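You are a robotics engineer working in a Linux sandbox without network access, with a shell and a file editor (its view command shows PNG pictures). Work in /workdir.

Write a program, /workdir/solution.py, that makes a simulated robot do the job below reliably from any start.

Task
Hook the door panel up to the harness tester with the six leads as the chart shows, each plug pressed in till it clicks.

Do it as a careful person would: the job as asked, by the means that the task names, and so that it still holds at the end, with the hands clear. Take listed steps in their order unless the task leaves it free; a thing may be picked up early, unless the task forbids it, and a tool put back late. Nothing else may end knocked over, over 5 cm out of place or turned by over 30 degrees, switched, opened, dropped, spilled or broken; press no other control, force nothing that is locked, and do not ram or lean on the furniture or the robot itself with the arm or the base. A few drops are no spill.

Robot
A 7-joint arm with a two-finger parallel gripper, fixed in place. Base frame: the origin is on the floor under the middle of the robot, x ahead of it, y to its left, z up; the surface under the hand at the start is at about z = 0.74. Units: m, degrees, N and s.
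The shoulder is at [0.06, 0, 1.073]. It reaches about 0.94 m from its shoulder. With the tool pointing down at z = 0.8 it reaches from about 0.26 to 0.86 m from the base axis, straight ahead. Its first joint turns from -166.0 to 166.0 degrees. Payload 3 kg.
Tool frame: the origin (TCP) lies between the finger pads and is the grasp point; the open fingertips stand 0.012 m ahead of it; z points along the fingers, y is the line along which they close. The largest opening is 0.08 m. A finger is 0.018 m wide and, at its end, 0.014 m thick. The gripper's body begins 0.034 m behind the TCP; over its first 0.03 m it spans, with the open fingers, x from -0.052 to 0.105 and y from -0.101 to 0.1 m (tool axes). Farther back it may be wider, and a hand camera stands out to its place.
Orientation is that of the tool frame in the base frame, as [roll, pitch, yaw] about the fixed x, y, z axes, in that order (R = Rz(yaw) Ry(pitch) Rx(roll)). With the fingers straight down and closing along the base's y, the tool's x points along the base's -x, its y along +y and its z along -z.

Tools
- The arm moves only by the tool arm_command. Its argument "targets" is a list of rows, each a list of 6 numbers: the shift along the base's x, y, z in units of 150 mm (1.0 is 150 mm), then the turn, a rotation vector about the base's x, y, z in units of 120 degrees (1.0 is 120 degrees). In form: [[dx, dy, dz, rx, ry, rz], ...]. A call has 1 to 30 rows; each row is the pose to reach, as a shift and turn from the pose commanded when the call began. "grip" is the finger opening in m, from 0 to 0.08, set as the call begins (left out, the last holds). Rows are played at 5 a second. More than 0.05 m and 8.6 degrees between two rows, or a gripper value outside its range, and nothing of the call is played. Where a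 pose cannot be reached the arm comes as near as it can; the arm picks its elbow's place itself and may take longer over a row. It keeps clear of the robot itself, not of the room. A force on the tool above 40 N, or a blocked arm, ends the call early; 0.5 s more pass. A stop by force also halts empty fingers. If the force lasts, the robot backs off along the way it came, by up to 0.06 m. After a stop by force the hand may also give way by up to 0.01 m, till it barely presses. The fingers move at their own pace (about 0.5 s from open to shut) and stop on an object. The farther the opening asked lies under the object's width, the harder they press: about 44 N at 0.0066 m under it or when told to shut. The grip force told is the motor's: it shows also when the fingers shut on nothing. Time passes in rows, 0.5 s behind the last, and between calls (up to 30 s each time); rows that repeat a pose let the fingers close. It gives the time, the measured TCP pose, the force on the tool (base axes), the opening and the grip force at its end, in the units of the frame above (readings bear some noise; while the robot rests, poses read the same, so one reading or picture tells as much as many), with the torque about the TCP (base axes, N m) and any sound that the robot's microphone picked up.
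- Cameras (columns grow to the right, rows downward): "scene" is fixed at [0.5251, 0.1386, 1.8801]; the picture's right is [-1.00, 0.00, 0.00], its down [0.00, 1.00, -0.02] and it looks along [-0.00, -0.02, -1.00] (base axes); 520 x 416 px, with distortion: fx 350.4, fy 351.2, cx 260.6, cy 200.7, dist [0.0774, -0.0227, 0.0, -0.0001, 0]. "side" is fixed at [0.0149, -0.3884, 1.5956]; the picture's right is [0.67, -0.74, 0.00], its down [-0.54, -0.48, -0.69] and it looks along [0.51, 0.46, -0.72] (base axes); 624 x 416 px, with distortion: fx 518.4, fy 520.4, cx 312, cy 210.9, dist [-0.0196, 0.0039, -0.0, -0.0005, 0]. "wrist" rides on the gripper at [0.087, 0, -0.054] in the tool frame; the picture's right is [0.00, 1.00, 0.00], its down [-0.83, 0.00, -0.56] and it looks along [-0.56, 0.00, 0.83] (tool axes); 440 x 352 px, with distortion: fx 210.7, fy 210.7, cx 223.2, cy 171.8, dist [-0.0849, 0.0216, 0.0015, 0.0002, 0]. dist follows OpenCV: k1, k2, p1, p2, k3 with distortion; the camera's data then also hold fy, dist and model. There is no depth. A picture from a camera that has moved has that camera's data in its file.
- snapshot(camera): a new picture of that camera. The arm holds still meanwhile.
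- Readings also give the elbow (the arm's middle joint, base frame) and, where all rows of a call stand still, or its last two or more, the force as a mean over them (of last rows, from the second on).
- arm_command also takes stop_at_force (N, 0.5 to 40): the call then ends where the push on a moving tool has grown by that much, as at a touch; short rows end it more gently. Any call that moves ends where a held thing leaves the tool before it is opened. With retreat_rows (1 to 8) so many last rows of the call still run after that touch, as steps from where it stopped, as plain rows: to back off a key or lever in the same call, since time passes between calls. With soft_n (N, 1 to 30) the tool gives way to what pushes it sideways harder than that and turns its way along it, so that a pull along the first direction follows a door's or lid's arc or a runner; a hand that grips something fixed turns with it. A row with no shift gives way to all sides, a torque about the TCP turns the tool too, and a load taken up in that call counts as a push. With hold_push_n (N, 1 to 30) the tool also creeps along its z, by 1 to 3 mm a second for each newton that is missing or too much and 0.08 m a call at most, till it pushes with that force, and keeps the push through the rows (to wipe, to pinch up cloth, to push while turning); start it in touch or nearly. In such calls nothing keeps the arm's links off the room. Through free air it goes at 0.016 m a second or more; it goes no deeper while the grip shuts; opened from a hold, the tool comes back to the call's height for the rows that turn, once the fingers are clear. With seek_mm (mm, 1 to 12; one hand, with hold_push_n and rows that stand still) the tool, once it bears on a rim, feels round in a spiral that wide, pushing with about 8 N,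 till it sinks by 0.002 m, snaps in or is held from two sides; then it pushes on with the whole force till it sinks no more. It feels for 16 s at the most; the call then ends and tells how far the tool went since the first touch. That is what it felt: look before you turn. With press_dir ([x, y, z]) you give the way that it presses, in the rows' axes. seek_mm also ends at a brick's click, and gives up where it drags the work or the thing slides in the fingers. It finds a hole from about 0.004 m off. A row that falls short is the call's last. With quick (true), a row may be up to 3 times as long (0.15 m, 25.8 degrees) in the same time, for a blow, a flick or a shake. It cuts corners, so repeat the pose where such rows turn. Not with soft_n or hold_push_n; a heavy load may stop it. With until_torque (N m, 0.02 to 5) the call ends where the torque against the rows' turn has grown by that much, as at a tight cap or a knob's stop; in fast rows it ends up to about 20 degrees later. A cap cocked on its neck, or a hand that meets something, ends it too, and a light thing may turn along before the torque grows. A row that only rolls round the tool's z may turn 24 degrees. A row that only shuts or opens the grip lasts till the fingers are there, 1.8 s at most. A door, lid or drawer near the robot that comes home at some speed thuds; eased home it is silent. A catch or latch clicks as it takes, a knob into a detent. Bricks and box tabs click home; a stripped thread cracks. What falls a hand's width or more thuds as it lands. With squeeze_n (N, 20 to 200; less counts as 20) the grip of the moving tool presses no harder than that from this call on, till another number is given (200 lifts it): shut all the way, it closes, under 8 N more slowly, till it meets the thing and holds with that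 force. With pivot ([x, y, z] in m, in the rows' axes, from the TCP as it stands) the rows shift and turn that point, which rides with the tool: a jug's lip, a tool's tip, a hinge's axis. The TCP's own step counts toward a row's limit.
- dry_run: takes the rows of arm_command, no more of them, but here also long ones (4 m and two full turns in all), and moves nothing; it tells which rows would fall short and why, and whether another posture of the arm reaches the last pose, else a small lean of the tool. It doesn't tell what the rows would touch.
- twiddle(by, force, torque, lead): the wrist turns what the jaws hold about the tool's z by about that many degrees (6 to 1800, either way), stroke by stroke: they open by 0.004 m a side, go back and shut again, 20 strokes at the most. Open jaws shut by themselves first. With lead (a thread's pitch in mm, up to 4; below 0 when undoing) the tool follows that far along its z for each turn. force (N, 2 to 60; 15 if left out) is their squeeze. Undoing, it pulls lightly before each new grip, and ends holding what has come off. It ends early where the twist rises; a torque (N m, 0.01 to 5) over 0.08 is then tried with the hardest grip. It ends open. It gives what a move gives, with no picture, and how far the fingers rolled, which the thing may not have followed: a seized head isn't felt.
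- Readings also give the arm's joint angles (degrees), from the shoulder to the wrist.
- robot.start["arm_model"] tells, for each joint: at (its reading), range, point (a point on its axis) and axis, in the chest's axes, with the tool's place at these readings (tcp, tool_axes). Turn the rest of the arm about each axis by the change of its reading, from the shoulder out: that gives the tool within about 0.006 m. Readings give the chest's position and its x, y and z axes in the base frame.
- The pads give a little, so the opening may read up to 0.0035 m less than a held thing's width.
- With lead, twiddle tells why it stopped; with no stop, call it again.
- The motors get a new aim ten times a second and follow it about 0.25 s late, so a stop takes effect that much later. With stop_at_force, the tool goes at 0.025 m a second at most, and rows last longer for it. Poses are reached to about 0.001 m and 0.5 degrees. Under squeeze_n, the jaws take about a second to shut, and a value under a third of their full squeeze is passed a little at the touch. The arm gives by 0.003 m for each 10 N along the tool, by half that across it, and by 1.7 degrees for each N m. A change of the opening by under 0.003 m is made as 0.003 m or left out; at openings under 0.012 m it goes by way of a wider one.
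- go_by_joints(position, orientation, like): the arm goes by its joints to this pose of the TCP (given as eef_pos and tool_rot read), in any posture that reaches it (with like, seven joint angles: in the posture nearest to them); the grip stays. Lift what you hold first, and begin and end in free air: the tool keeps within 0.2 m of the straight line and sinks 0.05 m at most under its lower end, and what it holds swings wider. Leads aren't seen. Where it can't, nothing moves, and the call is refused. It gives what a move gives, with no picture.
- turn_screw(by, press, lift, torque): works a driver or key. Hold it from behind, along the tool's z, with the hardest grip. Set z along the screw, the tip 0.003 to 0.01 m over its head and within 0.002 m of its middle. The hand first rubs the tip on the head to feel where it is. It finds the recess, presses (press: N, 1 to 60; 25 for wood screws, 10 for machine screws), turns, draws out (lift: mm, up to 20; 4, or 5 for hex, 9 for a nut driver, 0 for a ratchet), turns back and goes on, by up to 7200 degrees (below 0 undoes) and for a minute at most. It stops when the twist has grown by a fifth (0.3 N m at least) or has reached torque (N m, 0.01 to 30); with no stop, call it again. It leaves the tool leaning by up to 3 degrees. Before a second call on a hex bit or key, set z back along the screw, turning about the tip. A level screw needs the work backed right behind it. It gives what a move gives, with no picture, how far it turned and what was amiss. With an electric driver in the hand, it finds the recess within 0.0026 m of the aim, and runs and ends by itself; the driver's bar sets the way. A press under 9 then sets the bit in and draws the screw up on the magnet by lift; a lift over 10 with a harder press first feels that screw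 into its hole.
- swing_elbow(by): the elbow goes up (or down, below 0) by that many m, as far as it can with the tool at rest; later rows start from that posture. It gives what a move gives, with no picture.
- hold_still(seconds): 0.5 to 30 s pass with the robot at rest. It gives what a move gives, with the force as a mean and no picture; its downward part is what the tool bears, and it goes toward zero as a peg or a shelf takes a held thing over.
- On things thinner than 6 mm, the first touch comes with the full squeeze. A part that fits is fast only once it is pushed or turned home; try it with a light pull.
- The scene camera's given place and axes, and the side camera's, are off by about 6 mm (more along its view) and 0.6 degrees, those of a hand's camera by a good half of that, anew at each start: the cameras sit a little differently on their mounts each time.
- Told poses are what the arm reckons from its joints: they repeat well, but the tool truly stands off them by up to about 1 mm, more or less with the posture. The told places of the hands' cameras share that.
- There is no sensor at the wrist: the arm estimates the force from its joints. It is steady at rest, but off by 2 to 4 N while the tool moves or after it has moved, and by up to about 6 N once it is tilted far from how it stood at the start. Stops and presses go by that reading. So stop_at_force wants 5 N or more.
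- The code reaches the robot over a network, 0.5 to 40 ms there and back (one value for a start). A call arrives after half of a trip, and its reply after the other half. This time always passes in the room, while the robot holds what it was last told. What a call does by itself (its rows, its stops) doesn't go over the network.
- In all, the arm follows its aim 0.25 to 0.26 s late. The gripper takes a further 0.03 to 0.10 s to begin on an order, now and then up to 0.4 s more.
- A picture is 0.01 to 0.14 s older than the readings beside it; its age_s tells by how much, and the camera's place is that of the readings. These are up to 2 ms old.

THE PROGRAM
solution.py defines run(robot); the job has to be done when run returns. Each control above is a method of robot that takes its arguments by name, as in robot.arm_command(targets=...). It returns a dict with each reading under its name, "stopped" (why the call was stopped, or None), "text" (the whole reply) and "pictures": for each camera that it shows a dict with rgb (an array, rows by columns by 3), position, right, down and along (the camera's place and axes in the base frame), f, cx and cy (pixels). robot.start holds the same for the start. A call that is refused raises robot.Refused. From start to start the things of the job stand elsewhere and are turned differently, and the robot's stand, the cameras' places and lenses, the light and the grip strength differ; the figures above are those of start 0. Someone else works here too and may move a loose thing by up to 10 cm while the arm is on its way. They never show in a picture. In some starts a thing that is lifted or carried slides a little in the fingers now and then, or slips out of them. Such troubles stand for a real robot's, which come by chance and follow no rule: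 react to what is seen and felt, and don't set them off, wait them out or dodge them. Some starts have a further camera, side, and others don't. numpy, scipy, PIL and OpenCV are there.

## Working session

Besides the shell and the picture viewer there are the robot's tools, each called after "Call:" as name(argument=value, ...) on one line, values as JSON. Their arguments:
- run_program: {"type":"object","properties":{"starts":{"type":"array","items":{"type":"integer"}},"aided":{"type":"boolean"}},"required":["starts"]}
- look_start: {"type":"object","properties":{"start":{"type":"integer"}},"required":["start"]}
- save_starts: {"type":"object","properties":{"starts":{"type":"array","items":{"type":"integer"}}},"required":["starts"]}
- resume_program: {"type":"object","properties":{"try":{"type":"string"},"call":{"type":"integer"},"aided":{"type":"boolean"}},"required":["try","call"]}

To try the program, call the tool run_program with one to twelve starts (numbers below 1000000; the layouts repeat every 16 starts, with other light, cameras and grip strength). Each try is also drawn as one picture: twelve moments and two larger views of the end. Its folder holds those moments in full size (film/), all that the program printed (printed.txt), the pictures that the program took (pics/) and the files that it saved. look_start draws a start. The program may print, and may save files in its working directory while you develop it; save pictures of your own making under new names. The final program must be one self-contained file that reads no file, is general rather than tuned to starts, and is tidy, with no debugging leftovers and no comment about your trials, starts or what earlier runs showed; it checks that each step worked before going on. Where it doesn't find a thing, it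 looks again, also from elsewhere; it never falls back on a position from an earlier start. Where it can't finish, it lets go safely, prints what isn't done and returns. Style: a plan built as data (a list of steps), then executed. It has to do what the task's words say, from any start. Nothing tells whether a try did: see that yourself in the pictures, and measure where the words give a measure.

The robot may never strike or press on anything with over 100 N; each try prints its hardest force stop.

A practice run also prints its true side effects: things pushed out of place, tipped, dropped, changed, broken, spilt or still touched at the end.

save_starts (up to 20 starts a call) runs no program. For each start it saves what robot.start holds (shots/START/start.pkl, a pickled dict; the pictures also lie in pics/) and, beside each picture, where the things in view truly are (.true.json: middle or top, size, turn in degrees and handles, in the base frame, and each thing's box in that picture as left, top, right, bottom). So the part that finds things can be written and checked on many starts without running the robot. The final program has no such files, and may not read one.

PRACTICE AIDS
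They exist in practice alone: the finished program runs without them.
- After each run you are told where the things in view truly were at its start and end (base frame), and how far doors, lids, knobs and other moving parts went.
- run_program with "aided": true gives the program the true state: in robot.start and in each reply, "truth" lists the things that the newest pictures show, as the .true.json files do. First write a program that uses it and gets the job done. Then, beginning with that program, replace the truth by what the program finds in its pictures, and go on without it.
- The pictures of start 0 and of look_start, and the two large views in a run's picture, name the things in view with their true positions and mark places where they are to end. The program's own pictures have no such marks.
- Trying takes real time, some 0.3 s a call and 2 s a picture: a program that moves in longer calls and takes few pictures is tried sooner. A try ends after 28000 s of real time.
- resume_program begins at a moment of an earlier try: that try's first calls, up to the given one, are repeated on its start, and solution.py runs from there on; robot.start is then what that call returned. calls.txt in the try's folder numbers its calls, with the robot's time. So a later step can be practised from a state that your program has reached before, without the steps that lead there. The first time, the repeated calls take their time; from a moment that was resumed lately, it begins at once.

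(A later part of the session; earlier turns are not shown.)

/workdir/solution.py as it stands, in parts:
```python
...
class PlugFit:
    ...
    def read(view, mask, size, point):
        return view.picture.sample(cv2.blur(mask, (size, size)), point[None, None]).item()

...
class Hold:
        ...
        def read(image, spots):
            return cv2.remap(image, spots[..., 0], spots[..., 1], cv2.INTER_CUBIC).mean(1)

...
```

```bash
cd /workdir && sed -n 600,840p src/g_job.py; cat src/z_dev.py | head -150
```

```text
            self.last_seen[self.lead] = toward
            self.lay_tail(toward + unit(toward - box.sockets[index]) * (0.02, 0.02, 0), shifted(pose, Z * 0.045))

    def slack_side(self, box, index):
        """Where the lead runs to from this socket: its plugged end, or a resting place for its loose one."""
        anchor = self.bench.anchor(self.lead)
        return self.bench.tail_place(box, index, [self.lead])[1] if anchor is None else anchor

    def aim(self, box, index):
        """From above the socket: the tool pose at its mouth, and the side on which a cable lies across it, if any."""
        for _ in range(3):
            picture = self.measure()
            pose = self.insertion(self.hold, box, index, self.slack_side(box, index))
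            if pose is None:
                raise Trouble("the plug has turned in the fingers")
            if np.linalg.norm((pose - self.arm.pose)[:2, 3]) < 0.015:
                offset = socket_offset(picture, box, index)
                return shifted(pose, offset), cable_side(picture, box.sockets[index] + offset)
            self.carry(shifted(pose, Z * 0.045), self.arm.position[2] + 0.04)
        raise Trouble("the socket or the plug does not stay put")

    def sweep(self, box, pose, cable, swept):
        """Draw the held plug's nose across the socket at this pose, another way than before: over the edge
        that faces the other box, so that a cable drops off it, or else well back. Returns the way taken."""
        edge, options = min(DEPTH[box.name], key=abs), []
        for over, angle in itertools.product((True, False), (0, 35, -35)):
            way = turn(Z, angle + 180 * (over != (edge > 0))) @ box.pose[:3, 1]
            reach = (abs(edge) + 0.006) / np.cos(np.radians(angle))
            stops = [(-0.02, SKIM), (reach, SKIM)] + over * [(reach, -0.008), (reach + 0.011, -0.012)]
            cost = 1.5 * sum(max(way @ other, 0) for other in swept) - 0.5 * way @ cable - over
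            options.append((cost, (way, [shifted(pose, way * along + Z * up) for along, up in stops])))

        def extra(option):
            poses = option[1]
            poses = self.arm.line(poses[0], poses[1], 0.015) + poses
            return 0 if all(self.bench.room(pose, self.hold.width) > 0.002 for pose in poses) else np.inf

        best = cheapest(options, extra)
        if best is None:
            return cable
        way, poses = best
        self.move(shifted(poses[0], Z * 0.034), shifted(poses[0], Z * 0.019), step=0.015)
        self.arm.touch(*poses)
        self.arm.touch(shifted(self.arm.pose, Z * (pose[2, 3] + 0.03 - self.arm.position[2])))
        self.move(shifted(pose, Z * 0.045), shifted(pose, Z * 0.045), step=0.02)
        return way

    def clear(self, box, index):
        """From above the socket: sweep off any cable that is seen across it; returns as `aim` does."""
        (pose, cable), swept = self.aim(box, index), []
        while cable is not None and len(swept) < 3:
            swept.append(self.sweep(box, pose, cable, swept))
            pose, cable = self.aim(box, index)
        return pose, cable

    def enter(self, box, index):
        """From above the socket: feel for the hole and press the plug in, gently if it is held by its edge.
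        Where a cable may be in the way, the plug comes in from the side, from another one each time."""
        firm, earlier = self.hold.overlap > 35, self.entries[box, index]
        self.arm.play([self.arm.pose] * 2, grip=0.0, squeeze_n=FIRM_GRIP if firm else LIGHT_GRIP)
        self.entries[box, index] += 1
        for tries in range(earlier, earlier + 3):
            pose, cable = self.clear(box, index)
            if tries:
                cable = turn(Z, 110 * (tries - 1)) @ (box.pose[:3, 1] if cable is None else -cable)
            start = shifted(pose, Z * SKIM - (0 if cable is None else cable * 0.016))
            self.move(shifted(start, Z * 0.034), shifted(start, Z * 0.019), step=0.015)
            self.unsure.add((box, index))
            self.arm.clicked = False
            self.arm.touch(start)
            if cable is not None:
                self.arm.touch(shifted(pose, Z * SKIM))
            self.arm.press(FIRM_PUSH if firm else LIGHT_PUSH, seek_mm=4)
            tip = apply(self.arm.pose, self.hold.tip) - box.sockets[index]
            if self.arm.clicked or -0.016 < tip[2] < -0.0035 and np.linalg.norm(tip[:2]) < 0.0035:
                return
            self.arm.ease()
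            self.arm.go(shifted(self.arm.pose, Z * 0.015), step=0.01)
            self.move(shifted(pose, Z * 0.045), step=0.015)
        raise Trouble("the plug did not go into its socket")

    def over(self, box, index, height):
        """The upright tool pose nearest the present one that is square to a socket, its fingertips this high."""
        facing = box.away + 90 * np.round((self.arm.parts(self.arm.pose)[1] - box.away) / 90)
        return hand(box.sockets[index] + Z * (height + FINGERTIP), facing)

    def see_rise(self, box, index):
        """How high the plug between the open fingers is seen to stand on its socket, or None if it does not show."""
        picture, seat = self.snap(), self.over(box, index, LONG / 2 - FINGERTIP)
        wide = abs(seat[:3, 1] @ box.pose[:3, 0]) > 0.7
        match, rise = fit_rise(picture, shifted(seat, socket_offset(picture, box, index)), self.lead, self.balance, wide)
        return rise if match > 0.17 else None

    def feel_rise(self, box, index):
        """Come down lightly on the shoulders of a plug in this socket; how high it stands, or None for no plug."""
        for _ in range(3):
            if self.arm.touch(self.over(box, index, LONG - 0.008), step=0.001, force=5):
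                return None
            if not self.arm.slipped:
                break
        return self.arm.position[2] - self.over(box, index, LONG)[2, 3]

    def thumb(self, box, index):
        """Press ever harder on the shoulders of a plug that stands in this socket, until it has clicked.
        Returns how high it stands then, or None for no plug."""
        self.move(self.over(box, index, LONG + 0.013), step=0.01)
        self.arm.play([self.arm.pose] * 2, grip=0.0095)
        rise = self.feel_rise(box, index)
        for further in (0, 0.003, 0.004, 0.005):
            if rise is None or self.arm.clicked and rise < LATCHED or further and rise < PROUD:
                break
            self.arm.press(FIRM_PUSH, rows=8)
            if further and not self.arm.clicked:
                self.arm.go(*[shifted(self.arm.pose, Z * -further)] * 4, step=0.001)
            self.arm.ease()
            self.arm.go(shifted(self.arm.pose, Z * 0.004))
            rise = self.feel_rise(box, index)
        self.arm.go(shifted(self.arm.pose, Z * 0.004))
        self.release()
        return rise

    def seat(self, box, index):
        """From above the socket: get the held plug in and let go of it; returns as `thumb` does."""
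        self.enter(box, index)
        self.release()
        rise = self.see_rise(box, index) if self.arm.clicked else None
        return self.thumb(box, index) if rise is None or rise > FLUSH else rise

    def revisit(self, box, index):
        """Come over a socket with an empty hand and press on the plug there; returns as `thumb` does."""
        self.look_at(box.sockets[index], 0.3)
        pose = cheapest([(0, hand(box.sockets[index] + Z * 0.06, box.away + turned)) for turned in (0, 180)],
                        self.entanglement)
        if pose is None:
            raise Trouble("the socket is out of reach")
        self.travel(pose, grip=0.03)
        return self.thumb(box, index)

    def draw_out(self, box, index):
        """Take hold of the plug that stands in this socket and lift it out, unless its box comes along."""
        hold, pops = Hold((-0.002, 0, 0.009), UPRIGHT + 6, True), self.arm.pops
        pose = self.insertion(hold, box, index, self.slack_side(box, index))
        if pose is None or not self.arm.touch(shifted(pose, Z * 0.015), shifted(pose, Z * -0.007)):
            raise Trouble("something was in the way")
        self.arm.play([self.arm.pose], grip=0.0, squeeze_n=FIRM_GRIP)
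        self.arm.go(shifted(self.arm.pose, Z * 0.019), step=0.005)
        tight = self.arm.state["contact_force"][2] < -14 and self.arm.pops == pops
        self.arm.go(shifted(self.arm.pose, Z * (-0.019 if tight else 0.015)), step=0.003)
        self.arm.pops = pops
        if tight:
            self.entries[box, index] = ENTRIES
            self.tugged.add((box, index))
            raise Trouble("the plug sits too tight to be drawn out")
        self.hold = hold
        self.bench.seated.pop((box, index), None)
        self.move(shifted(pose, Z * 0.045), step=0.01)

    def is_home(self, box, index, rise):
        """Whether a plug that stands this high is in. The oftener it has been put in, the less flush it need be."""
        entries = self.entries[box, index]
        if entries >= ENTRIES and self.arm.clicked:
            return rise < LATCHED
        return rise < (FLUSH if entries < 2 else PROUD)

    def settle(self, box, index, rise):
        """Put a plug that stands this high in again until it is right home, and take the hand away."""
        for _ in range(ENTRIES - 1):
            if rise is not None and not self.is_home(box, index, rise):
                self.draw_out(box, index)
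                rise = self.seat(box, index)
        if rise is None or not self.is_home(box, index, rise):
            raise Trouble("the plug has not gone home")
        self.bench.seated[box, index] = self.lead
        self.bench.litter.pop(self.lead, None)
        self.let_go()

    def lay_anew(self, box, index):
        """Lift the lead by its plug in this socket, so as to lay its loose end in the open, and plug it in again."""
        self.arm.clicked, self.tried = True, []
        if self.revisit(box, index) is None:
            self.note_loose(box, index)
            raise Trouble("the lead is no longer plugged in")
        self.draw_out(box, index)
        low = self.arm.pose
        if self.arm.touch(self.arm.at_height(low, HANG_Z), force=8):
            self.bring(box, index)
        else:
            self.move(low)
        self.settle(box, index, self.seat(box, index))

    def plug_in(self, colour, box, index):
        """Get a plug of this lead into the socket, pressed right home with nothing caught under it."""
        self.lead, rise = colour, None
        self.arm.clicked &= self.attempt > 0
        if self.arm.twisted:
            self.park()
        if (box, index) in self.unsure:
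            rise = self.revisit(box, index)
        if rise is None:
            self.unsure.discard((box, index))
            self.let_go()
            if self.bench.sockets_of(colour) and (colour not in self.last_seen or self.attempt == 5):
                self.lay_anew(*self.bench.sockets_of(colour)[0])
            self.fetch(box, index)
            self.bring(box, index)
            rise = self.seat(box, index)
        self.settle(box, index, rise)

    def inspect(self):
        """Look over the sockets, and feel those that were pulled at; all of them, if more plugs were heard
        to come out than are seen missing."""
        for side in (-1, 1):
            self.look_at(self.bench.middle + self.bench.top[:3, 0] * 0.08 * side, 0.27)
            for box, index in list(self.bench.seated):
                if SOCKET_X[index] * side > 0 and is_empty(self.views, self.bench.seated[box, index], box.sockets[index]):
                    self.note_loose(box, index)
        if self.arm.pops:
            self.tugged, self.arm.pops = set(self.bench.seated), 0
        for box, index in [end for end in self.bench.seated if end in self.tugged]:
            self.arm.clicked = False
            rise = self.revisit(box, index)
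            self.tugged.discard((box, index))
            if rise is None or rise > LATCHED and not self.arm.clicked:
                self.note_loose(box, index)
            self.wriggle(0.08)
            self.let_go()
        self.tugged.clear()

    def note_loose(self, box, index):
        colour = self.bench.seated.pop((box, index))
        print(f"the {colour} plug has come out of {box.name} socket {index + 1}")
        if self.bench.sockets_of(colour) or colour not in self.last_seen:
            self.last_seen[colour] = box.sockets[index]
        self.arm.pops = max(self.arm.pops - 1, 0)


# ======== dev tail ========
import pickle, time, traceback
LOG = []
class Jpeg:
    def __init__(s, rgb): s.buf = cv2.imencode('.jpg', rgb, [cv2.IMWRITE_JPEG_QUALITY, 97, cv2.IMWRITE_JPEG_SAMPLING_FACTOR, cv2.IMWRITE_JPEG_SAMPLING_FACTOR_444])[1]
    def __reduce__(s): return eval, ("__import__('cv2').imdecode(__import__('numpy').frombuffer(b, 'uint8'), 1)", {'b': s.buf.tobytes()})
class Spy:
    def __init__(s, robot): s._r = robot; s.start = robot.start; s.n = 0; s.truth = None; s.job = None; s.clock = 0; s.Refused = robot.Refused
    def __getattr__(s, name):
        f = getattr(s._r, name)
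        def call(**kw):
            r = f(**kw); s.n += 1; s.clock = r.get('clock', s.clock)
            if r.get('truth'): s.truth = r['truth']
            stack = [x.name for x in traceback.extract_stack()[:-1] if x.name not in ('call', 'wrapped', 'go', 'play', 'move', 'snap', 'view', 'run', '_run', 'execute', '<module>', '_run_code', '_run_module_as_main', 'plug_in', 'succeeds', 'dev_run', 'press')][-3:]
            if name in ('arm_command', 'swing_elbow', 'go_by_joints'):
                F = np.linalg.norm(r['contact_force'])
                LOG.append(dict(kind='move', n=s.n, name=name, kw={k: v for k, v in kw.items() if k != 'targets'}, rows=len(kw.get('targets', [])), stack=stack, r={k: v for k, v in r.items() if k not in ('pictures', 'truth', 'text')}))
                if r['stopped'] or r.get('heard') or F > 9 or name == 'go_by_joints':
                    note('   call', s.n, '/'.join(stack), 'F', np.round(r['contact_force']).astype(int).tolist(), (r['stopped'] or '')[:70], r.get('heard', ''), np.round(np.array(r.get('the tool went since the first touch', [])) * 1000, 1).tolist())
            if name == 'snapshot':
                a = s.job.arm
                p = dict(r['pictures'][kw['camera']]); p['rgb'] = Jpeg(np.asarray(p['rgb'], np.uint8))
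                LOG.append(dict(kind='pic', n=s.n, cam=kw['camera'], pic=p, truth=r.get('truth'), pose=a.pose, opening=a.state['opening'], stack=stack))
            return r
        return call
def note(*a):
    with open('notes.txt', 'a') as f: f.write(' '.join(str(x) for x in a) + '\n')
def print(*a): note('!!', *a)
def wrap_method(name, after, before=None):
    f = getattr(Job, name)
    def wrapped(self, *a, **k):
        if before: before(self, *a, **k)
        try: r = f(self, *a, **k)
        except (Trouble, self.robot.Refused): raise
        except Exception as e:
            note('!!!! BUG', traceback.format_exc()[-900:]); raise Trouble('bug')
        if after: after(self, r, *a, **k)
        return r
    setattr(Job, name, wrapped)
def true_hold(job, colour):
    for t in job.robot.truth or []:
        if t['name'] == colour + ' plug':
            c = apply(inverse(job.arm.pose), t['centre'])
            if np.linalg.norm(c) < 0.035: return c, t.get('tilt')
_fit_hold = fit_hold
FITS = []
def fit_hold(*a):
    r = _fit_hold(*a); FITS.append((r[0], r[1], a[4])); return r
def after_measure(job, pic, *a, **k):
    h = job.hold; c = apply(h.pose, Z * 0.005); ax = job.arm.pose[:3, :3] @ h.pose[:3, 2]; m, f, g = FITS[-1]
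    LOG.append(dict(kind='hold', n=job.robot.n, hold=(h.middle, h.angle, h.wide), guess=(g.middle, g.angle, g.wide), colour=job.lead))
    t = true_hold(job, job.lead)
    note('  hold@%d' % job.robot.n, '%s %.0f w%d ov%d' % (np.round(f.middle * 1000, 1).tolist(), f.angle, f.wide, f.overlap), 'guess %s %.0f' % (np.round(g.middle[[0, 2]] * 1000).tolist(), g.angle), 'match %.2f' % m, 'used' if h is f else 'KEPT',
         '| err %s tilt %.0f true %s' % (np.round((c - t[0]) * 1000, 1).tolist(), angle_between(ax, -Z), t[1]) if t else '')
wrap_method('measure', after_measure)
def after_grasp(job, r, plugs, *a, **k):
    LOG.append(dict(kind='plugs', n=job.robot.n, plugs=plugs, chosen=r and r[3], pose=r and r[0]))
    if r is None: return note('  no grasp', [np.round((inverse(job.bench.top) @ p)[:3, 3], 3).tolist() for p in plugs])
    pose, hold, opening, plug = r; P = inverse(job.bench.top) @ plug
    c = apply(plug, Z * 0.005); err = [c - t['centre'] for t in job.robot.truth or [] if t['name'].endswith('plug') and np.linalg.norm(c - t['centre']) < 0.02]
    note('  grasp@%d' % job.robot.n, 'plug', np.round(P[:3, 3], 3).tolist(), 'r %.2f' % np.linalg.norm(plug[:2, 3]), 'head %.0f pitch %.0f xup %.2f' % (heading(P[:3, 2]), 90 - angle_between(plug[:3, 2], Z), abs(plug[2, 0])), '| ang %d w%d' % (hold.angle, hold.wide), 'lean %.0f open %.0f' % (angle_between(pose[:3, 2], -Z), opening * 1000), 'of', len(plugs), 'err', np.round(np.array(err[:1]) * 1000, 1).tolist())
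wrap_method('best_grasp', after_grasp)
def dump_state(job, tag):
    b = job.bench
    LOG.append(dict(kind='state', n=job.robot.n, tag=tag, seated={(k[0].name, k[1]): v for k, v in b.seated.items()}, last_seen=dict(job.last_seen), litter={k: np.float16(v) for k, v in b.litter.items()}, places=[x.place.copy() for x in b.boxes]))
def before_plug(job, colour, box, index):
    dump_state(job, (colour, box.name, index))
    note('==', colour, box.name, index + 1, 'call', job.robot.n, 't %.0f' % job.robot.clock, 'q', np.round(job.arm.state['joint angles']).astype(int).tolist())
wrap_method('plug_in', None, before_plug)
wrap_method('recover', None)
wrap_method('inspect', None, lambda job: note('-- inspect call', job.robot.n, 'pops', job.arm.pops, [(b.name, i + 1) for b, i in job.tugged]))
wrap_method('put_down', lambda job, r: note('  put down at', np.round(apply(inverse(job.bench.top), job.last_seen[job.lead])[:2], 2).tolist(), 'call', job.robot.n))
wrap_method('pinch', lambda job, r, *a: note('  pinched', np.round(job.hold.middle, 3).tolist(), 'opening', job.arm.opening, 'call', job.robot.n))
def true_z(job, box, index):
    return [round((t['centre'][2] - (0.809 if box.name == 'tester' else 0.783)) * 1000) for t in job.robot.truth or [] if t['name'].endswith('plug') and np.linalg.norm(np.array(t['centre']) - box.sockets[index]) < 0.025]
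_fit_rise = fit_rise
def fit_rise(picture, seat, colour, balance, wide):
    r = _fit_rise(picture, seat, colour, balance, wide); FITS.append(r); LOG.append(dict(kind='rise', seat=seat, colour=colour, wide=wide, fit=r)); return r
wrap_method('see_rise', lambda job, r, box, index: note('  looks@%d' % job.robot.n, r is not None and r < PROUD, 'match %.2f rise %.1f' % (FITS[-1][0], FITS[-1][1] * 1000), 'true', true_z(job, box, index)))
wrap_method('feel_rise', lambda job, r, box, index: note('  felt@%d' % job.robot.n, r if r is None else round(r * 1000, 1)))
wrap_method('aim', lambda job, r, box, index: r[1] is None or note('  cable@%d' % job.robot.n, '%.0f' % wrap(heading(r[1]) - box.away)))
wrap_method('sweep', lambda job, r, box, *a: note('  swept@%d' % job.robot.n, '%.0f' % wrap(heading(r) - box.away)))
wrap_method('draw_out', lambda job, r, box, index: note('  drawn out@%d' % job.robot.n))
BENCH0 = []
wrap_method('survey', lambda job, r: BENCH0.extend([job.bench.tester.place.copy(), job.bench.panel.place.copy(), job.bench.chart]))
wrap_method('scan_table', lambda job, r: note({k: np.round(apply(inverse(job.bench.top), v)[:2], 2).tolist() for k, v in job.last_seen.items()}))
def finish(job):
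    b = job.bench
    pickle.dump(dict(log=LOG, corr=job.arm.correction, balance=job.balance, wiring=job.wiring, bench=BENCH0, faces=b and [x.face for x in b.boxes]), open('log.pkl', 'wb'))
def restore(job, rundir, call):
    D = pickle.load(open('/workdir/runs/%s/log.pkl' % rundir, 'rb'))
    job.arm.correction, job.balance, job.wiring = D['corr'], D['balance'], D['wiring']
    BENCH0.extend(D['bench'])
    b = job.bench = Bench(Box('tester', *D['bench'][0]), Box('panel', *D['bench'][1]), D['bench'][2])
    e = [e for e in D['log'] if e['kind'] == 'state' and e['n'] <= call][-1]
    for box, face, place in zip(b.boxes, D['faces'], e['places']): box.face, box.place = face, place
    b.seated = {(getattr(b, k[0]), k[1]): v for k, v in e['seated'].items()}
    job.last_seen = dict(e['last_seen']); b.litter = {k: np.float32(v) for k, v in e['litter'].items()}
    job.robot.n = call
_run, _init = run, Job.__init__
def init(self, robot): _init(self, robot); robot.job = self
Job.__init__ = init
def dev_run(robot, body):
    spy = Spy(robot); t0 = time.process_time()
    try: body(spy)
    except Exception: note('!!!!', traceback.format_exc()[-1200:])
    job = spy.job
    try:
        for cam in robot.start['pictures']: job.arm.snap(cam)
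    finally:
        note('END seated', len(job.bench.seated) if job.bench else 0, 't %.0f' % spy.clock, 'cpu %.0f' % (time.process_time() - t0))
        finish(job)
def resumed(robot, rundir, call):
    st = dict(robot.start)
    if 'wrist' not in st.get('pictures', {}): st['pictures'] = robot._r.snapshot(camera='wrist')['pictures']
    if 'arm_model' not in st:
        import os
        n = int(rundir.split('start')[1]); n = n if os.path.exists('/workdir/shots/%d' % n) else n % 16
        st['arm_model'] = pickle.load(open('/workdir/shots/%d/start.pkl' % n, 'rb'))['arm_model']
    robot.start = st
    job = Job(robot); restore(job, rundir, call)
    return job
wrap_method('lay_anew', lambda job, r, *a: note('  laid anew@%d' % job.robot.n))
wrap_method('wriggle', lambda job, r, *a: note('  wriggle@%d' % job.robot.n))
wrap_method('shed', lambda job, r, *a: note('  shed@%d' % job.robot.n))
def case(robot, cases):
    for rundir, call, count, prepare in cases:
        clock = [float(l.split()[1]) for l in open('/workdir/runs/%s/calls.txt' % rundir) if l.split()[0] == str(call)][0]
        if abs(clock - robot.start['clock']) < 0.11: break
    else: raise Exception('no case')
    job = resumed(robot, rundir, call)
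    adj = pickle.load(open('/workdir/v/adj.pkl', 'rb')).get('runs/' + rundir)
    if adj:
        job.arm.correction = adj[0]
        for box, place in zip(job.bench.boxes, adj[1]): box.place[2] = place[2]
        BENCH0[:2] = [b.place.copy() for b in job.bench.boxes]
    if prepare: prepare(job)
    execute(job, plugging_steps(job)[:count])
```

```bash
cd /workdir && grep -l '!!!!' runs/06[05]_*/notes.txt; cat src/[a-y]_*.py > solution.py && python -c "import ast;ast.parse(open('solution.py').read())" && python -m pyflakes solution.py; grep -nE 'open\(|pickle|truth|TODO|debug|start ?[0-9]' solution.py; wc -l solution.py; cp solution.py final_v9.py; md5sum solution.py; df -h /workdir | tail -1; ls runs/065_start88 | head -20
```

```text
1974 solution.py
085885f661df15f84dcee0a012f04c74  solution.py
/dev/vda        252G  6.2G   75G   8% /
calls.txt
film
film.png
log.pkl
notes.txt
pics
printed.txt
solution.py
python3.13: No module named pyflakes
```

Call:
run_program(starts=[100,101,102,103,104,105,106,107,108,109,110,111])

```text
start 100: the program ran to its end; ended at 1418 s after 712 calls; force stops 1, the hardest at 40 N; side effects: none; picture: runs/066_start100/film.png
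truly, at the start (base frame, m): red lead middle [-0.06, 0.713, 0.743]; red plug middle [0.037, 0.659, 0.747], turned 24.0 degrees; red plug middle [0.05, 0.697, 0.747], turned 151.0 degrees; green lead middle [0.053, 0.704, 0.748]; green plug middle [0.077, 0.596, 0.747], turned -72.0 degrees; green plug middle [0.114, 0.611, 0.747], turned 128.0 degrees; white lead middle [0.069, 0.8, 0.743]; white plug middle [0.173, 0.758, 0.747], turned -119.0 degrees; white plug middle [0.181, 0.797, 0.747], turned 64.0 degrees; yellow lead middle [0.515, 0.184, 0.743]; yellow plug middle [0.445, 0.271, 0.747], turned -41.0 degrees; yellow plug middle [0.48, 0.29, 0.747], turned -100.0 degrees; orange lead middle [0.65, 0.281, 0.743]; orange plug middle [0.544, 0.319, 0.747], turned -10.0 degrees; orange plug middle [0.564, 0.353, 0.747], turned -68.0 degrees; blue lead middle [0.75, 0.435, 0.743]
truly, at the end (base frame, m): red lead middle [0.222, 0.649, 0.835]; red plug middle [0.214, 0.594, 0.783], turned 44.0 degrees; red plug middle [0.311, 0.642, 0.809], turned 38.0 degrees; green lead middle [0.414, 0.494, 0.83]; green plug middle [0.417, 0.402, 0.783], turned 49.0 degrees; green plug middle [0.419, 0.513, 0.809], turned -142.0 degrees; white lead middle [0.34, 0.523, 0.811]; white plug middle [0.377, 0.441, 0.783], turned 47.0 degrees; white plug middle [0.347, 0.599, 0.809], turned 38.0 degrees; yellow lead middle [0.293, 0.595, 0.819]; yellow plug middle [0.275, 0.685, 0.809], turned -138.0 degrees; yellow plug middle [0.295, 0.517, 0.783], turned -132.0 degrees; orange lead middle [0.377, 0.475, 0.813]; orange plug middle [0.455, 0.47, 0.809], turned -142.0 degrees; orange plug middle [0.336, 0.479, 0.783], turned 47.0 degrees; blue lead middle [0.339, 0.602,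 0.824]
white lead into tester socket 3: something was in the way
white lead into tester socket 3: something was in the way
white lead into tester socket 3: the plug has to be laid elsewhere first
blue lead into panel socket 2: the hand is caught in the leads
while putting the lead down: the hand is caught in the leads
green lead into panel socket 6: something was in the way
All twelve plugs have clicked home.

start 101: the program ran to its end; ended at 3018 s after 1441 calls; force stops 7, the hardest at 42 N; side effects: none; picture: runs/066_start101/film.png
truly, at the start (base frame, m): red lead middle [0.035, 0.616, 0.743]; red plug middle [0.09, 0.519, 0.747], turned -106.0 degrees; red plug middle [0.121, 0.545, 0.747], turned -11.0 degrees; green lead middle [0.109, 0.666, 0.743]; green plug middle [0.159, 0.565, 0.747], turned -127.0 degrees; green plug middle [0.191, 0.589, 0.747], turned -12.0 degrees; white lead middle [0.205, 0.75, 0.743]; white plug middle [0.225, 0.639, 0.747], turned -143.0 degrees; white plug middle [0.262, 0.653, 0.747], turned -28.0 degrees; yellow lead middle [0.604, 0.086, 0.743]; yellow plug middle [0.548, 0.183, 0.747], turned -50.0 degrees; yellow plug middle [0.586, 0.197, 0.747], turned -108.0 degrees; orange lead middle [0.669, 0.209, 0.743]; orange plug middle [0.578, 0.274, 0.747], turned -26.0 degrees; orange plug middle [0.606, 0.302, 0.747], turned -84.0 degrees; blue lead middle [0.757, 0.364, 0.743]
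truly, at the end (base frame, m): red lead middle [0.291, 0.545, 0.81]; red plug middle [0.38, 0.54, 0.809], turned -138.0 degrees; red plug middle [0.254, 0.506, 0.783], turned 49.0 degrees; green lead middle [0.487, 0.405, 0.814]; green plug middle [0.498, 0.419, 0.809], turned 44.0 degrees; green plug middle [0.471, 0.33, 0.783], turned 53.0 degrees; white lead middle [0.45, 0.386, 0.807]; white plug middle [0.428, 0.366, 0.783], turned 53.0 degrees; white plug middle [0.42, 0.5, 0.809], turned -138.0 degrees; yellow lead middle [0.333, 0.512, 0.88]; yellow plug middle [0.342, 0.581, 0.809], turned 44.0 degrees; yellow plug middle [0.341, 0.436, 0.783], turned 53.0 degrees; orange lead middle [0.479, 0.414, 0.856]; orange plug middle [0.384, 0.401, 0.783], turned -130.0 degrees; orange plug middle [0.537, 0.379, 0.809], turned -135.0 degrees; blue lead middle [0.39, 0.503, 0.829]
green lead into tester socket 5: the plug has not gone home
green lead into tester socket 5: the plug has not gone home
green lead into tester socket 5: the plug has to be laid elsewhere first
green lead into tester socket 5: the fingers closed to 0.0000 m, which is no plug
green lead into tester socket 5: the arm stopped: stopped in row 14: the held thing left the tool; the commanded pose is now the measured one
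green lead into tester socket 5: the plug did not go into its socket
green lead into tester socket 5: the fingers closed to 0.0113 m, which is no plug
green lead into tester socket 5: the plug has not gone home
yellow lead into tester socket 1: something was in the way
yellow lead into tester socket 1: the fingers closed to 0.0000 m, which is no plug
yellow lead into tester socket 1: the plug has to be laid elsewhere first
yellow lead into tester socket 1: the fingers stand at 0.0000 m: the plug is askew or has slipped out
the yellow plug has come out of tester socket 1
green lead into tester socket 5: no loose green plug was found
yellow lead into tester socket 1: the fingers stand at 0.0222 m: the plug is askew or has slipped out
All twelve plugs have clicked home.

start 102: the program ran to its end; ended at 1260 s after 585 calls; force stops 3, the hardest at 42 N; side effects: none; picture: runs/066_start102/film.png
truly, at the start (base frame, m): red lead middle [0.046, 0.597, 0.744]; red plug middle [0.054, 0.485, 0.748], turned -73.0 degrees; red plug middle [0.098, 0.497, 0.748], turned -73.0 degrees; green lead middle [0.065, 0.584, 0.745]; green plug middle [0.162, 0.523, 0.747], turned -167.0 degrees; green plug middle [0.173, 0.564, 0.747], turned -57.0 degrees; white lead middle [0.318, 0.695, 0.743]; white plug middle [0.401, 0.619, 0.747], turned -106.0 degrees; white plug middle [0.422, 0.653, 0.747], turned 9.0 degrees; yellow lead middle [0.476, -0.031, 0.743]; yellow plug middle [0.434, 0.073, 0.747], turned -41.0 degrees; yellow plug middle [0.473, 0.081, 0.747], turned 15.0 degrees; orange lead middle [0.604, 0.092, 0.743]; orange plug middle [0.501, 0.135, 0.747], turned -13.0 degrees; orange plug middle [0.523, 0.169, 0.747], turned -71.0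 degrees; blue lead middle [0.681, 0.153, 0.743]
truly, at the end (base frame, m): red lead middle [0.265, 0.479, 0.83]; red plug middle [0.247, 0.441, 0.783], turned 44.0 degrees; red plug middle [0.358, 0.447, 0.809], turned 45.0 degrees; green lead middle [0.481, 0.266, 0.799]; green plug middle [0.45, 0.247, 0.783], turned 47.0 degrees; green plug middle [0.48, 0.331, 0.809], turned -134.0 degrees; white lead middle [0.425, 0.335, 0.816]; white plug middle [0.399, 0.408, 0.809], turned -134.0 degrees; white plug middle [0.409, 0.286, 0.783], turned 49.0 degrees; yellow lead middle [0.327, 0.387, 0.814]; yellow plug middle [0.328, 0.363, 0.783], turned -134.0 degrees; yellow plug middle [0.318, 0.485, 0.809], turned -131.0 degrees; orange lead middle [0.422, 0.298, 0.827]; orange plug middle [0.521, 0.293, 0.809], turned -133.0 degrees; orange plug middle [0.368, 0.324, 0.783], turned 46.0 degrees; blue lead middle [0.34, 0.397, 0.814]
orange lead into panel socket 4: held like this, the plug cannot go into its socket
All twelve plugs have clicked home.

start 103: the program ran to its end; ended at 1330 s after 587 calls; force stops 2, the hardest at 40 N; side effects: none; picture: runs/066_start103/film.png
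truly, at the start (base frame, m): red lead middle [0.064, 0.615, 0.743]; red plug middle [0.168, 0.573, 0.747], turned 132.0 degrees; red plug middle [0.176, 0.612, 0.747], turned -143.0 degrees; green lead middle [0.191, 0.619, 0.743]; green plug middle [0.196, 0.508, 0.747], turned 80.0 degrees; green plug middle [0.226, 0.534, 0.747], turned -162.0 degrees; white lead middle [0.212, 0.743, 0.743]; white plug middle [0.283, 0.656, 0.747], turned -114.0 degrees; white plug middle [0.309, 0.687, 0.747], turned 1.0 degrees; yellow lead middle [0.635, 0.056, 0.744]; yellow plug middle [0.567, 0.145, 0.747], turned 40.0 degrees; yellow plug middle [0.592, 0.158, 0.747], turned -39.0 degrees; orange lead middle [0.615, 0.128, 0.743]; orange plug middle [0.543, 0.215, 0.747], turned 111.0 degrees; orange plug middle [0.578, 0.233, 0.747], turned 155.0 degrees; blue lead middle [0.818, 0.302, 0.743]
truly, at the end (base frame, m): red lead middle [0.311, 0.536, 0.827]; red plug middle [0.286, 0.482, 0.783], turned 49.0 degrees; red plug middle [0.409, 0.527, 0.809], turned 42.0 degrees; green lead middle [0.545, 0.365, 0.827]; green plug middle [0.527, 0.407, 0.809], turned 44.0 degrees; green plug middle [0.502, 0.304, 0.783], turned -130.0 degrees; white lead middle [0.473, 0.43, 0.814]; white plug middle [0.458, 0.34, 0.783], turned 53.0 degrees; white plug middle [0.448, 0.487, 0.809], turned 42.0 degrees; yellow lead middle [0.341, 0.481, 0.832]; yellow plug middle [0.372, 0.411, 0.783], turned -129.0 degrees; yellow plug middle [0.37, 0.567, 0.809], turned -135.0 degrees; orange lead middle [0.485, 0.401, 0.858]; orange plug middle [0.415, 0.375, 0.783], turned 50.0 degrees; orange plug middle [0.566, 0.367, 0.809], turned -135.0 degrees; blue lead middle [0.42, 0.48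, 0.835]
red lead into tester socket 2: the arm fell short
yellow lead into tester socket 1: something was in the way
yellow lead into tester socket 1: something was in the way
yellow lead into tester socket 1: the plug has to be laid elsewhere first
orange lead into tester socket 6: something was in the way
All twelve plugs have clicked home.

start 104: the program ran to its end; ended at 987 s after 452 calls; force stops 1, the hardest at 40 N; side effects: none; picture: runs/066_start104/film.png
truly, at the start (base frame, m): red lead middle [-0.047, 0.591, 0.743]; red plug middle [0.019, 0.495, 0.747], turned 161.0 degrees; red plug middle [0.039, 0.53, 0.747], turned -40.0 degrees; green lead middle [0.037, 0.647, 0.743]; green plug middle [0.115, 0.569, 0.747], turned -44.0 degrees; green plug middle [0.139, 0.597, 0.747], turned 144.0 degrees; white lead middle [0.128, 0.749, 0.743]; white plug middle [0.214, 0.678, 0.747], turned -103.0 degrees; white plug middle [0.234, 0.713, 0.747], turned 12.0 degrees; yellow lead middle [0.518, 0.042, 0.743]; yellow plug middle [0.417, 0.091, 0.747], turned -16.0 degrees; yellow plug middle [0.441, 0.123, 0.747], turned -74.0 degrees; orange lead middle [0.546, 0.165, 0.743]; orange plug middle [0.449, 0.223, 0.747], turned -21.0 degrees; orange plug middle [0.476, 0.253, 0.747], turned -79.0 degrees; blue lead middle [0.63, 0.235, 0.743]
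truly, at the end (base frame, m): red lead middle [0.209, 0.514, 0.819]; red plug middle [0.196, 0.478, 0.783], turned 44.0 degrees; red plug middle [0.307, 0.503, 0.809], turned 45.0 degrees; green lead middle [0.423, 0.314, 0.799]; green plug middle [0.391, 0.278, 0.783], turned 45.0 degrees; green plug middle [0.426, 0.384, 0.809], turned -135.0 degrees; white lead middle [0.367, 0.373, 0.798]; white plug middle [0.352, 0.318, 0.783], turned 45.0 degrees; white plug middle [0.347, 0.464, 0.809], turned -135.0 degrees; yellow lead middle [0.299, 0.438, 0.832]; yellow plug middle [0.268, 0.543, 0.809], turned -134.0 degrees; yellow plug middle [0.274, 0.397, 0.783], turned 44.0 degrees; orange lead middle [0.369, 0.358, 0.812]; orange plug middle [0.466, 0.345, 0.809], turned -136.0 degrees; orange plug middle [0.313, 0.358, 0.783], turned -136.0 degrees; blue lead middle [0.289, 0.454, 0.838]
All twelve plugs have clicked home.

start 105: the program ran to its end; ended at 1094 s after 494 calls; force stops 2, the hardest at 42 N; side effects: none; picture: runs/066_start105/film.png
truly, at the start (base frame, m): red lead middle [0.312, 0.489, 0.743]; red plug middle [0.296, 0.372, 0.747], turned 113.0 degrees; red plug middle [0.345, 0.389, 0.747], turned -75.0 degrees; green lead middle [0.404, 0.473, 0.743]; green plug middle [0.415, 0.364, 0.747], turned -155.0 degrees; green plug middle [0.454, 0.371, 0.747], turned 8.0 degrees; white lead middle [0.586, 0.43, 0.743]; white plug middle [0.627, 0.325, 0.747], turned -132.0 degrees; white plug middle [0.661, 0.346, 0.747], turned -17.0 degrees; yellow lead middle [0.299, -0.223, 0.743]; yellow plug middle [0.299, -0.111, 0.747], turned -80.0 degrees; yellow plug middle [0.338, -0.118, 0.747], turned -138.0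 degrees; orange lead middle [0.469, -0.258, 0.743]; orange plug middle [0.423, -0.156, 0.747], turned -56.0 degrees; orange plug middle [0.462, -0.146, 0.747], turned -114.0 degrees; blue lead middle [0.586, -0.276, 0.743]
truly, at the end (base frame, m): red lead middle [0.486, 0.271, 0.831]; red plug middle [0.437, 0.252, 0.783], turned -4.0 degrees; red plug middle [0.538, 0.19, 0.809], turned -5.0 degrees; green lead middle [0.48, -0.051, 0.824]; green plug middle [0.426, -0.028, 0.783], turned -1.0 degrees; green plug middle [0.529, 0.022, 0.809], turned 177.0 degrees; white lead middle [0.482, 0.057, 0.795]; white plug middle [0.428, 0.028, 0.783], turned 0.0 degrees; white plug middle [0.535, 0.134, 0.809], turned 177.0 degrees; yellow lead middle [0.477, 0.168, 0.813]; yellow plug middle [0.433, 0.141, 0.783], turned 178.0 degrees; yellow plug middle [0.541, 0.246, 0.809], turned 179.0 degrees; orange lead middle [0.457, 0.049, 0.831]; orange plug middle [0.526, -0.033, 0.809], turned 177.0 degrees; orange plug middle [0.43, 0.084, 0.783], turned 177.0 degrees; blue lead middle [0.441, 0.1, 0.816]
All twelve plugs have clicked home.

start 106: the program ran to its end; ended at 2599 s after 1258 calls; force stops 3, the hardest at 43 N; side effects: none; picture: runs/066_start106/film.png
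truly, at the start (base frame, m): red lead middle [0.503, 0.445, 0.743]; red plug middle [0.527, 0.335, 0.747], turned -123.0 degrees; red plug middle [0.564, 0.351, 0.747], turned -28.0 degrees; green lead middle [0.632, 0.469, 0.744]; green plug middle [0.613, 0.349, 0.747], turned 99.0 degrees; green plug middle [0.656, 0.37, 0.748], turned -99.0 degrees; white lead middle [0.688, 0.402, 0.743]; white plug middle [0.687, 0.291, 0.747], turned -89.0 degrees; white plug middle [0.728, 0.296, 0.747], turned -87.0 degrees; yellow lead middle [0.502, -0.318, 0.744]; yellow plug middle [0.464, -0.211, 0.747], turned 64.0 degrees; yellow plug middle [0.504, -0.208, 0.747], turned -75.0 degrees; orange lead middle [0.541, -0.339, 0.744]; orange plug middle [0.556, -0.227, 0.747], turned 119.0 degrees; orange plug middle [0.594, -0.24, 0.747], turned 166.0 degrees; blue lead middle [0.828, -0.219, 0.743]
truly, at the end (base frame, m): red lead middle [0.608, 0.205, 0.834]; red plug middle [0.572, 0.173, 0.783], turned -5.0 degrees; red plug middle [0.668, 0.13, 0.809], turned -2.0 degrees; green lead middle [0.61, -0.095, 0.8]; green plug middle [0.547, -0.106, 0.783], turned -5.0 degrees; green plug middle [0.667, -0.038, 0.809], turned 180.0 degrees; white lead middle [0.627, -0.007, 0.829]; white plug middle [0.552, -0.05, 0.783], turned -3.0 degrees; white plug middle [0.668, 0.074, 0.809], turned 2.0 degrees; yellow lead middle [0.586, 0.11, 0.819]; yellow plug middle [0.562, 0.062, 0.783], turned 175.0 degrees; yellow plug middle [0.668, 0.186, 0.809], turned -178.0 degrees; orange lead middle [0.635, -0.041, 0.845]; orange plug middle [0.557, 0.006, 0.783], turned 175.0 degrees; orange plug middle [0.667, -0.094, 0.809], turned -180.0 degrees; blue lead middle [0.644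, 0.057, 0.838]
white lead into tester socket 3: the plug has turned in the fingers
white lead into tester socket 3: the fingers stand at 0.0213 m: the plug is askew or has slipped out
blue lead into panel socket 2: the plug has to be laid elsewhere first
blue lead into panel socket 2: the plug has not gone home
blue lead into panel socket 2: the plug has to be laid elsewhere first
blue lead into panel socket 2: something was in the way
blue lead into tester socket 4: something was in the way
blue lead into tester socket 4: something was in the way
blue lead into tester socket 4: the plug has to be laid elsewhere first
blue lead into tester socket 4: the plug has turned in the fingers
blue lead into tester socket 4: something was in the way
blue lead into tester socket 4: the plug has to be laid elsewhere first
blue lead into panel socket 2: no loose blue plug was found
blue lead into panel socket 2: the plug has to be laid elsewhere first
blue lead into panel socket 2: no loose blue plug was found
All twelve plugs have clicked home.

start 107: the program ran to its end; ended at 1189 s after 545 calls; force stops 0; side effects: none; picture: runs/066_start107/film.png
truly, at the start (base frame, m): red lead middle [0.17, 0.69, 0.743]; red plug middle [0.197, 0.582, 0.747], turned -122.0 degrees; red plug middle [0.234, 0.599, 0.747], turned -26.0 degrees; green lead middle [0.228, 0.722, 0.743]; green plug middle [0.285, 0.625, 0.747], turned -123.0 degrees; green plug middle [0.315, 0.651, 0.747], turned -8.0 degrees; white lead middle [0.328, 0.796, 0.743]; white plug middle [0.422, 0.735, 0.747], turned -96.0 degrees; white plug middle [0.437, 0.772, 0.747], turned 19.0 degrees; yellow lead middle [0.685, 0.121, 0.743]; yellow plug middle [0.598, 0.192, 0.747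], turned -30.0 degrees; yellow plug middle [0.629, 0.218, 0.747], turned -88.0 degrees; orange lead middle [0.759, 0.134, 0.743]; orange plug middle [0.692, 0.223, 0.747], turned -43.0 degrees; orange plug middle [0.727, 0.241, 0.747], turned -101.0 degrees; blue lead middle [0.866, 0.247, 0.743]
truly, at the end (base frame, m): red lead middle [0.424, 0.444, 0.845]; red plug middle [0.372, 0.489, 0.783], turned 45.0 degrees; red plug middle [0.481, 0.513, 0.809], turned 51.0 degrees; green lead middle [0.597, 0.346, 0.794]; green plug middle [0.568, 0.29, 0.783], turned 45.0 degrees; green plug middle [0.614, 0.411, 0.809], turned 53.0 degrees; white lead middle [0.551, 0.403, 0.815]; white plug middle [0.529, 0.33, 0.783], turned 47.0 degrees; white plug middle [0.526, 0.479, 0.809], turned 53.0 degrees; yellow lead middle [0.468, 0.49, 0.84]; yellow plug middle [0.436, 0.546, 0.809], turned -128.0 degrees; yellow plug middle [0.45, 0.409, 0.783], turned -135.0 degrees; orange lead middle [0.564, 0.379, 0.809]; orange plug middle [0.659, 0.377, 0.809], turned -128.0 degrees; orange plug middle [0.489, 0.37, 0.783], turned 45.0 degrees; blue lead middle [0.525, 0.447, 0.837]
white lead into panel socket 5: the arm stopped: stopped in row 4: the held thing left the tool; the commanded pose is now the measured one
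blue lead into panel socket 2: held like this, the plug cannot go into its socket
blue lead into tester socket 4: something was in the way
blue lead into tester socket 4: something was in the way
blue lead into tester socket 4: the plug has to be laid elsewhere first
red lead into tester socket 2: the arm stopped: stopped in row 4: the held thing left the tool; the commanded pose is now the measured one
All twelve plugs have clicked home.

start 108: the program ran to its end; ended at 1071 s after 484 calls; force stops 2, the hardest at 40 N; side effects: none; picture: runs/066_start108/film.png
truly, at the start (base frame, m): red lead middle [0.674, -0.088, 0.743]; red plug middle [0.61, -0.179, 0.747], turned -171.0 degrees; red plug middle [0.646, -0.196, 0.747], turned -76.0 degrees; green lead middle [0.749, -0.172, 0.743]; green plug middle [0.661, -0.242, 0.747], turned 155.0 degrees; green plug middle [0.691, -0.268, 0.747], turned -90.0 degrees; white lead middle [0.869, -0.273, 0.743]; white plug middle [0.802, -0.363, 0.747], turned 170.0 degrees; white plug middle [0.838, -0.381, 0.747], turned -75.0 degrees; yellow lead middle [0.192, -0.614, 0.743]; yellow plug middle [0.199, -0.502, 0.747], turned -83.0 degrees; yellow plug middle [0.237, -0.512, 0.747], turned -141.0 degrees; orange lead middle [0.252, -0.723, 0.743]; orange plug middle [0.298, -0.621, 0.747], turned -105.0 degrees; orange plug middle [0.331, -0.644, 0.747], turned -163.0 degrees; blue lead middle [0.318, -0.75, 0.743]
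truly, at the end (base frame, m): red lead middle [0.511, -0.366, 0.819]; red plug middle [0.565, -0.31, 0.783], turned -46.0 degrees; red plug middle [0.567, -0.415, 0.809], turned -47.0 degrees; green lead middle [0.379, -0.531, 0.798]; green plug middle [0.359, -0.5, 0.783], turned -47.0 degrees; green plug middle [0.447, -0.532, 0.809], turned 133.0 degrees; white lead middle [0.479, -0.494, 0.82]; white plug middle [0.4, -0.462, 0.783], turned -46.0 degrees; white plug middle [0.527, -0.454, 0.809], turned -47.0 degrees; yellow lead middle [0.545, -0.325, 0.823]; yellow plug middle [0.608, -0.377, 0.809], turned 135.0 degrees; yellow plug middle [0.482, -0.386, 0.783], turned 133.0 degrees; orange lead middle [0.431, -0.486, 0.814]; orange plug middle [0.407, -0.571, 0.809], turned 133.0 degrees; orange plug middle [0.441, -0.424, 0.783], turned -47.0 degrees; blue lead middle [0.539, -0.437, 0.828]
white lead into tester socket 3: something was in the way
All twelve plugs have clicked home.

start 109: the program ran to its end; ended at 1118 s after 516 calls; force stops 1, the hardest at 40 N; side effects: none; picture: runs/066_start109/film.png
truly, at the start (base frame, m): red lead middle [0.027, 0.609, 0.743]; red plug middle [0.12, 0.546, 0.747], turned -80.0 degrees; red plug middle [0.136, 0.582, 0.747], turned 15.0 degrees; green lead middle [0.169, 0.741, 0.743]; green plug middle [0.172, 0.629, 0.747], turned 87.0 degrees; green plug middle [0.211, 0.637, 0.747], turned 82.0 degrees; white lead middle [0.15, 0.754, 0.745]; white plug middle [0.257, 0.713, 0.748], turned -10.0 degrees; white plug middle [0.262, 0.76, 0.748], turned -11.0 degrees; yellow lead middle [0.558, 0.084, 0.743]; yellow plug middle [0.47, 0.155, 0.747], turned -29.0 degrees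; yellow plug middle [0.5, 0.181, 0.747], turned -87.0 degrees; orange lead middle [0.607, 0.19, 0.743]; orange plug middle [0.527, 0.269, 0.747], turned -35.0 degrees; orange plug middle [0.56, 0.292, 0.747], turned -93.0 degrees; blue lead middle [0.747, 0.253, 0.743]
truly, at the end (base frame, m): red lead middle [0.27, 0.572, 0.828]; red plug middle [0.252, 0.529, 0.783], turned 44.0 degrees; red plug middle [0.371, 0.555, 0.809], turned 40.0 degrees; green lead middle [0.482, 0.36, 0.798]; green plug middle [0.453, 0.334, 0.783], turned 46.0 degrees; green plug middle [0.483, 0.43, 0.809], turned -138.0 degrees; white lead middle [0.422, 0.424, 0.796]; white plug middle [0.413, 0.373, 0.783], turned 48.0 degrees; white plug middle [0.409, 0.513, 0.809], turned -138.0 degrees; yellow lead middle [0.382, 0.52, 0.846]; yellow plug middle [0.334, 0.597, 0.809], turned -138.0 degrees; yellow plug middle [0.332, 0.451, 0.783], turned -134.0 degrees; orange lead middle [0.436, 0.409, 0.814]; orange plug middle [0.52, 0.389, 0.809], turned -138.0 degrees; orange plug middle [0.372, 0.412, 0.783], turned 46.0 degrees; blue lead middle [0.378, 0.426, 0.811]
blue lead into panel socket 2: the arm fell short
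red lead into tester socket 2: the plug is no longer where it lay
All twelve plugs have clicked home.

start 110: the program ran to its end; ended at 1019 s after 466 calls; force stops 2, the hardest at 40 N; side effects: none; picture: runs/066_start110/film.png
truly, at the start (base frame, m): red lead middle [-0.038, 0.591, 0.745]; red plug middle [0.048, 0.517, 0.747], turned -122.0 degrees; red plug middle [0.066, 0.552, 0.747], turned 180.0 degrees; green lead middle [0.032, 0.618, 0.744]; green plug middle [0.134, 0.574, 0.747], turned 13.0 degrees; green plug middle [0.146, 0.612, 0.747], turned 120.0 degrees; white lead middle [0.116, 0.744, 0.743]; white plug middle [0.211, 0.685, 0.747], turned -95.0 degrees; white plug middle [0.226, 0.722, 0.747], turned 20.0 degrees; yellow lead middle [0.498, 0.087, 0.743]; yellow plug middle [0.445, 0.186, 0.747], turned -52.0 degrees; yellow plug middle [0.483, 0.199, 0.747], turned -110.0 degrees; orange lead middle [0.657, 0.238, 0.743]; orange plug middle [0.546, 0.245, 0.747], turned -16.0 degrees; orange plug middle [0.555, 0.284, 0.747], turned 171.0 degrees; blue lead middle [0.709, 0.306, 0.743]
truly, at the end (base frame, m): red lead middle [0.205, 0.563, 0.83]; red plug middle [0.207, 0.518, 0.783], turned 41.0 degrees; red plug middle [0.296, 0.553, 0.809], turned 40.0 degrees; green lead middle [0.418, 0.351, 0.802]; green plug middle [0.409, 0.428, 0.809], turned 42.0 degrees; green plug middle [0.391, 0.307, 0.783], turned 42.0 degrees; white lead middle [0.355, 0.416, 0.8]; white plug middle [0.354, 0.349, 0.783], turned 43.0 degrees; white plug middle [0.334, 0.511, 0.809], turned -137.0 degrees; yellow lead middle [0.261, 0.48, 0.823]; yellow plug middle [0.28, 0.434, 0.783], turned -140.0 degrees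; yellow plug middle [0.259, 0.595, 0.809], turned -137.0 degrees; orange lead middle [0.372, 0.399, 0.806]; orange plug middle [0.446, 0.387, 0.809], turned -138.0 degrees; orange plug middle [0.317, 0.391, 0.783], turned 41.0 degrees; blue lead middle [0.343, 0.474, 0.826]
All twelve plugs have clicked home.

start 111: the program ran to its end; ended at 1041 s after 472 calls; force stops 2, the hardest at 40 N; side effects: none; picture: runs/066_start111/film.png
truly, at the start (base frame, m): red lead middle [0.027, 0.578, 0.744]; red plug middle [0.103, 0.496, 0.747], turned -133.0 degrees; red plug middle [0.127, 0.528, 0.747], turned -60.0 degrees; green lead middle [0.1, 0.546, 0.743]; green plug middle [0.172, 0.46, 0.747], turned 156.0 degrees; green plug middle [0.198, 0.49, 0.747], turned 133.0 degrees; white lead middle [0.233, 0.765, 0.743]; white plug middle [0.23, 0.653, 0.747], turned -155.0 degrees; white plug middle [0.27, 0.659, 0.747], turned -40.0 degrees; yellow lead middle [0.554, 0.02, 0.743]; yellow plug middle [0.467, 0.09, 0.747], turned -29.0 degrees; yellow plug middle [0.497, 0.116, 0.747], turned -87.0 degrees; orange lead middle [0.664, 0.158, 0.743]; orange plug middle [0.566, 0.214, 0.747], turned -20.0 degrees; orange plug middle [0.592, 0.245, 0.747], turned -78.0 degrees; blue lead middle [0.747, 0.193, 0.743]
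truly, at the end (base frame, m): red lead middle [0.27, 0.5, 0.829]; red plug middle [0.274, 0.448, 0.783], turned 49.0 degrees; red plug middle [0.366, 0.503, 0.809], turned 47.0 degrees; green lead middle [0.503, 0.311, 0.802]; green plug middle [0.491, 0.271, 0.783], turned 51.0 degrees; green plug middle [0.489, 0.387, 0.809], turned -132.0 degrees; white lead middle [0.443, 0.371, 0.798]; white plug middle [0.447, 0.307, 0.783], turned 52.0 degrees; white plug middle [0.408, 0.464, 0.809], turned -134.0 degrees; yellow lead middle [0.322, 0.421, 0.827]; yellow plug middle [0.361, 0.377, 0.783], turned -129.0 degrees; yellow plug middle [0.326, 0.541, 0.809], turned -131.0 degrees; orange lead middle [0.479, 0.369, 0.839]; orange plug middle [0.404, 0.342, 0.783], turned -130.0 degrees; orange plug middle [0.53, 0.349, 0.809], turned -134.0 degrees; blue lead middle [0.419, 0.421, 0.828]
All twelve plugs have clicked home.
```

```bash
cd /workdir && ls runs/066_start106 runs/066_start106/film && ls runs/066_start106/pics | tail -8 && ls runs/066_start106/pics | wc -l && tail -5 runs/066_start106/calls.txt | cut -c1-200; cat endpics.py
```

```text
runs/066_start106:
calls.txt
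film
film.png
pics
printed.txt
solution.py

runs/066_start106/film:
00_0s.png
01_57s.png
02_116s.png
03_242s.png
04_377s.png
05_593s.png
06_858s.png
07_1063s.png
08_1317s.png
09_1710s.png
10_2115s.png
11_2599s.png
981_wrist.json
981_wrist.png
985_wrist.json
985_wrist.png
991_wrist.json
991_wrist.png
998_wrist.json
998_wrist.png
594
1254 2593.6 s arm_command
1255 2593.6 s snapshot
1256 2595.8 s arm_command
1257 2595.8 s snapshot
1258 2598.9 s arm_command
# usage: endpics.py run [cam filter]  -> last wrist look pictures of each start
from dev import *
ims=[]
for d in sorted(glob.glob('runs/%s_*'%sys.argv[1])):
    D=pickle.load(open(d+'/log.pkl','rb')); P=[e for e in D['log'] if e['kind']=='pic' and e['cam']=='wrist']
    for e in P[-4:-2]:
        im=np.ascontiguousarray(e['pic']['rgb'][...,::-1]); cv2.putText(im,d[5:],(3,12),0,0.45,(0,255,255),1); ims.append(im)
mont(ims,'v/end.png',4,1)
```

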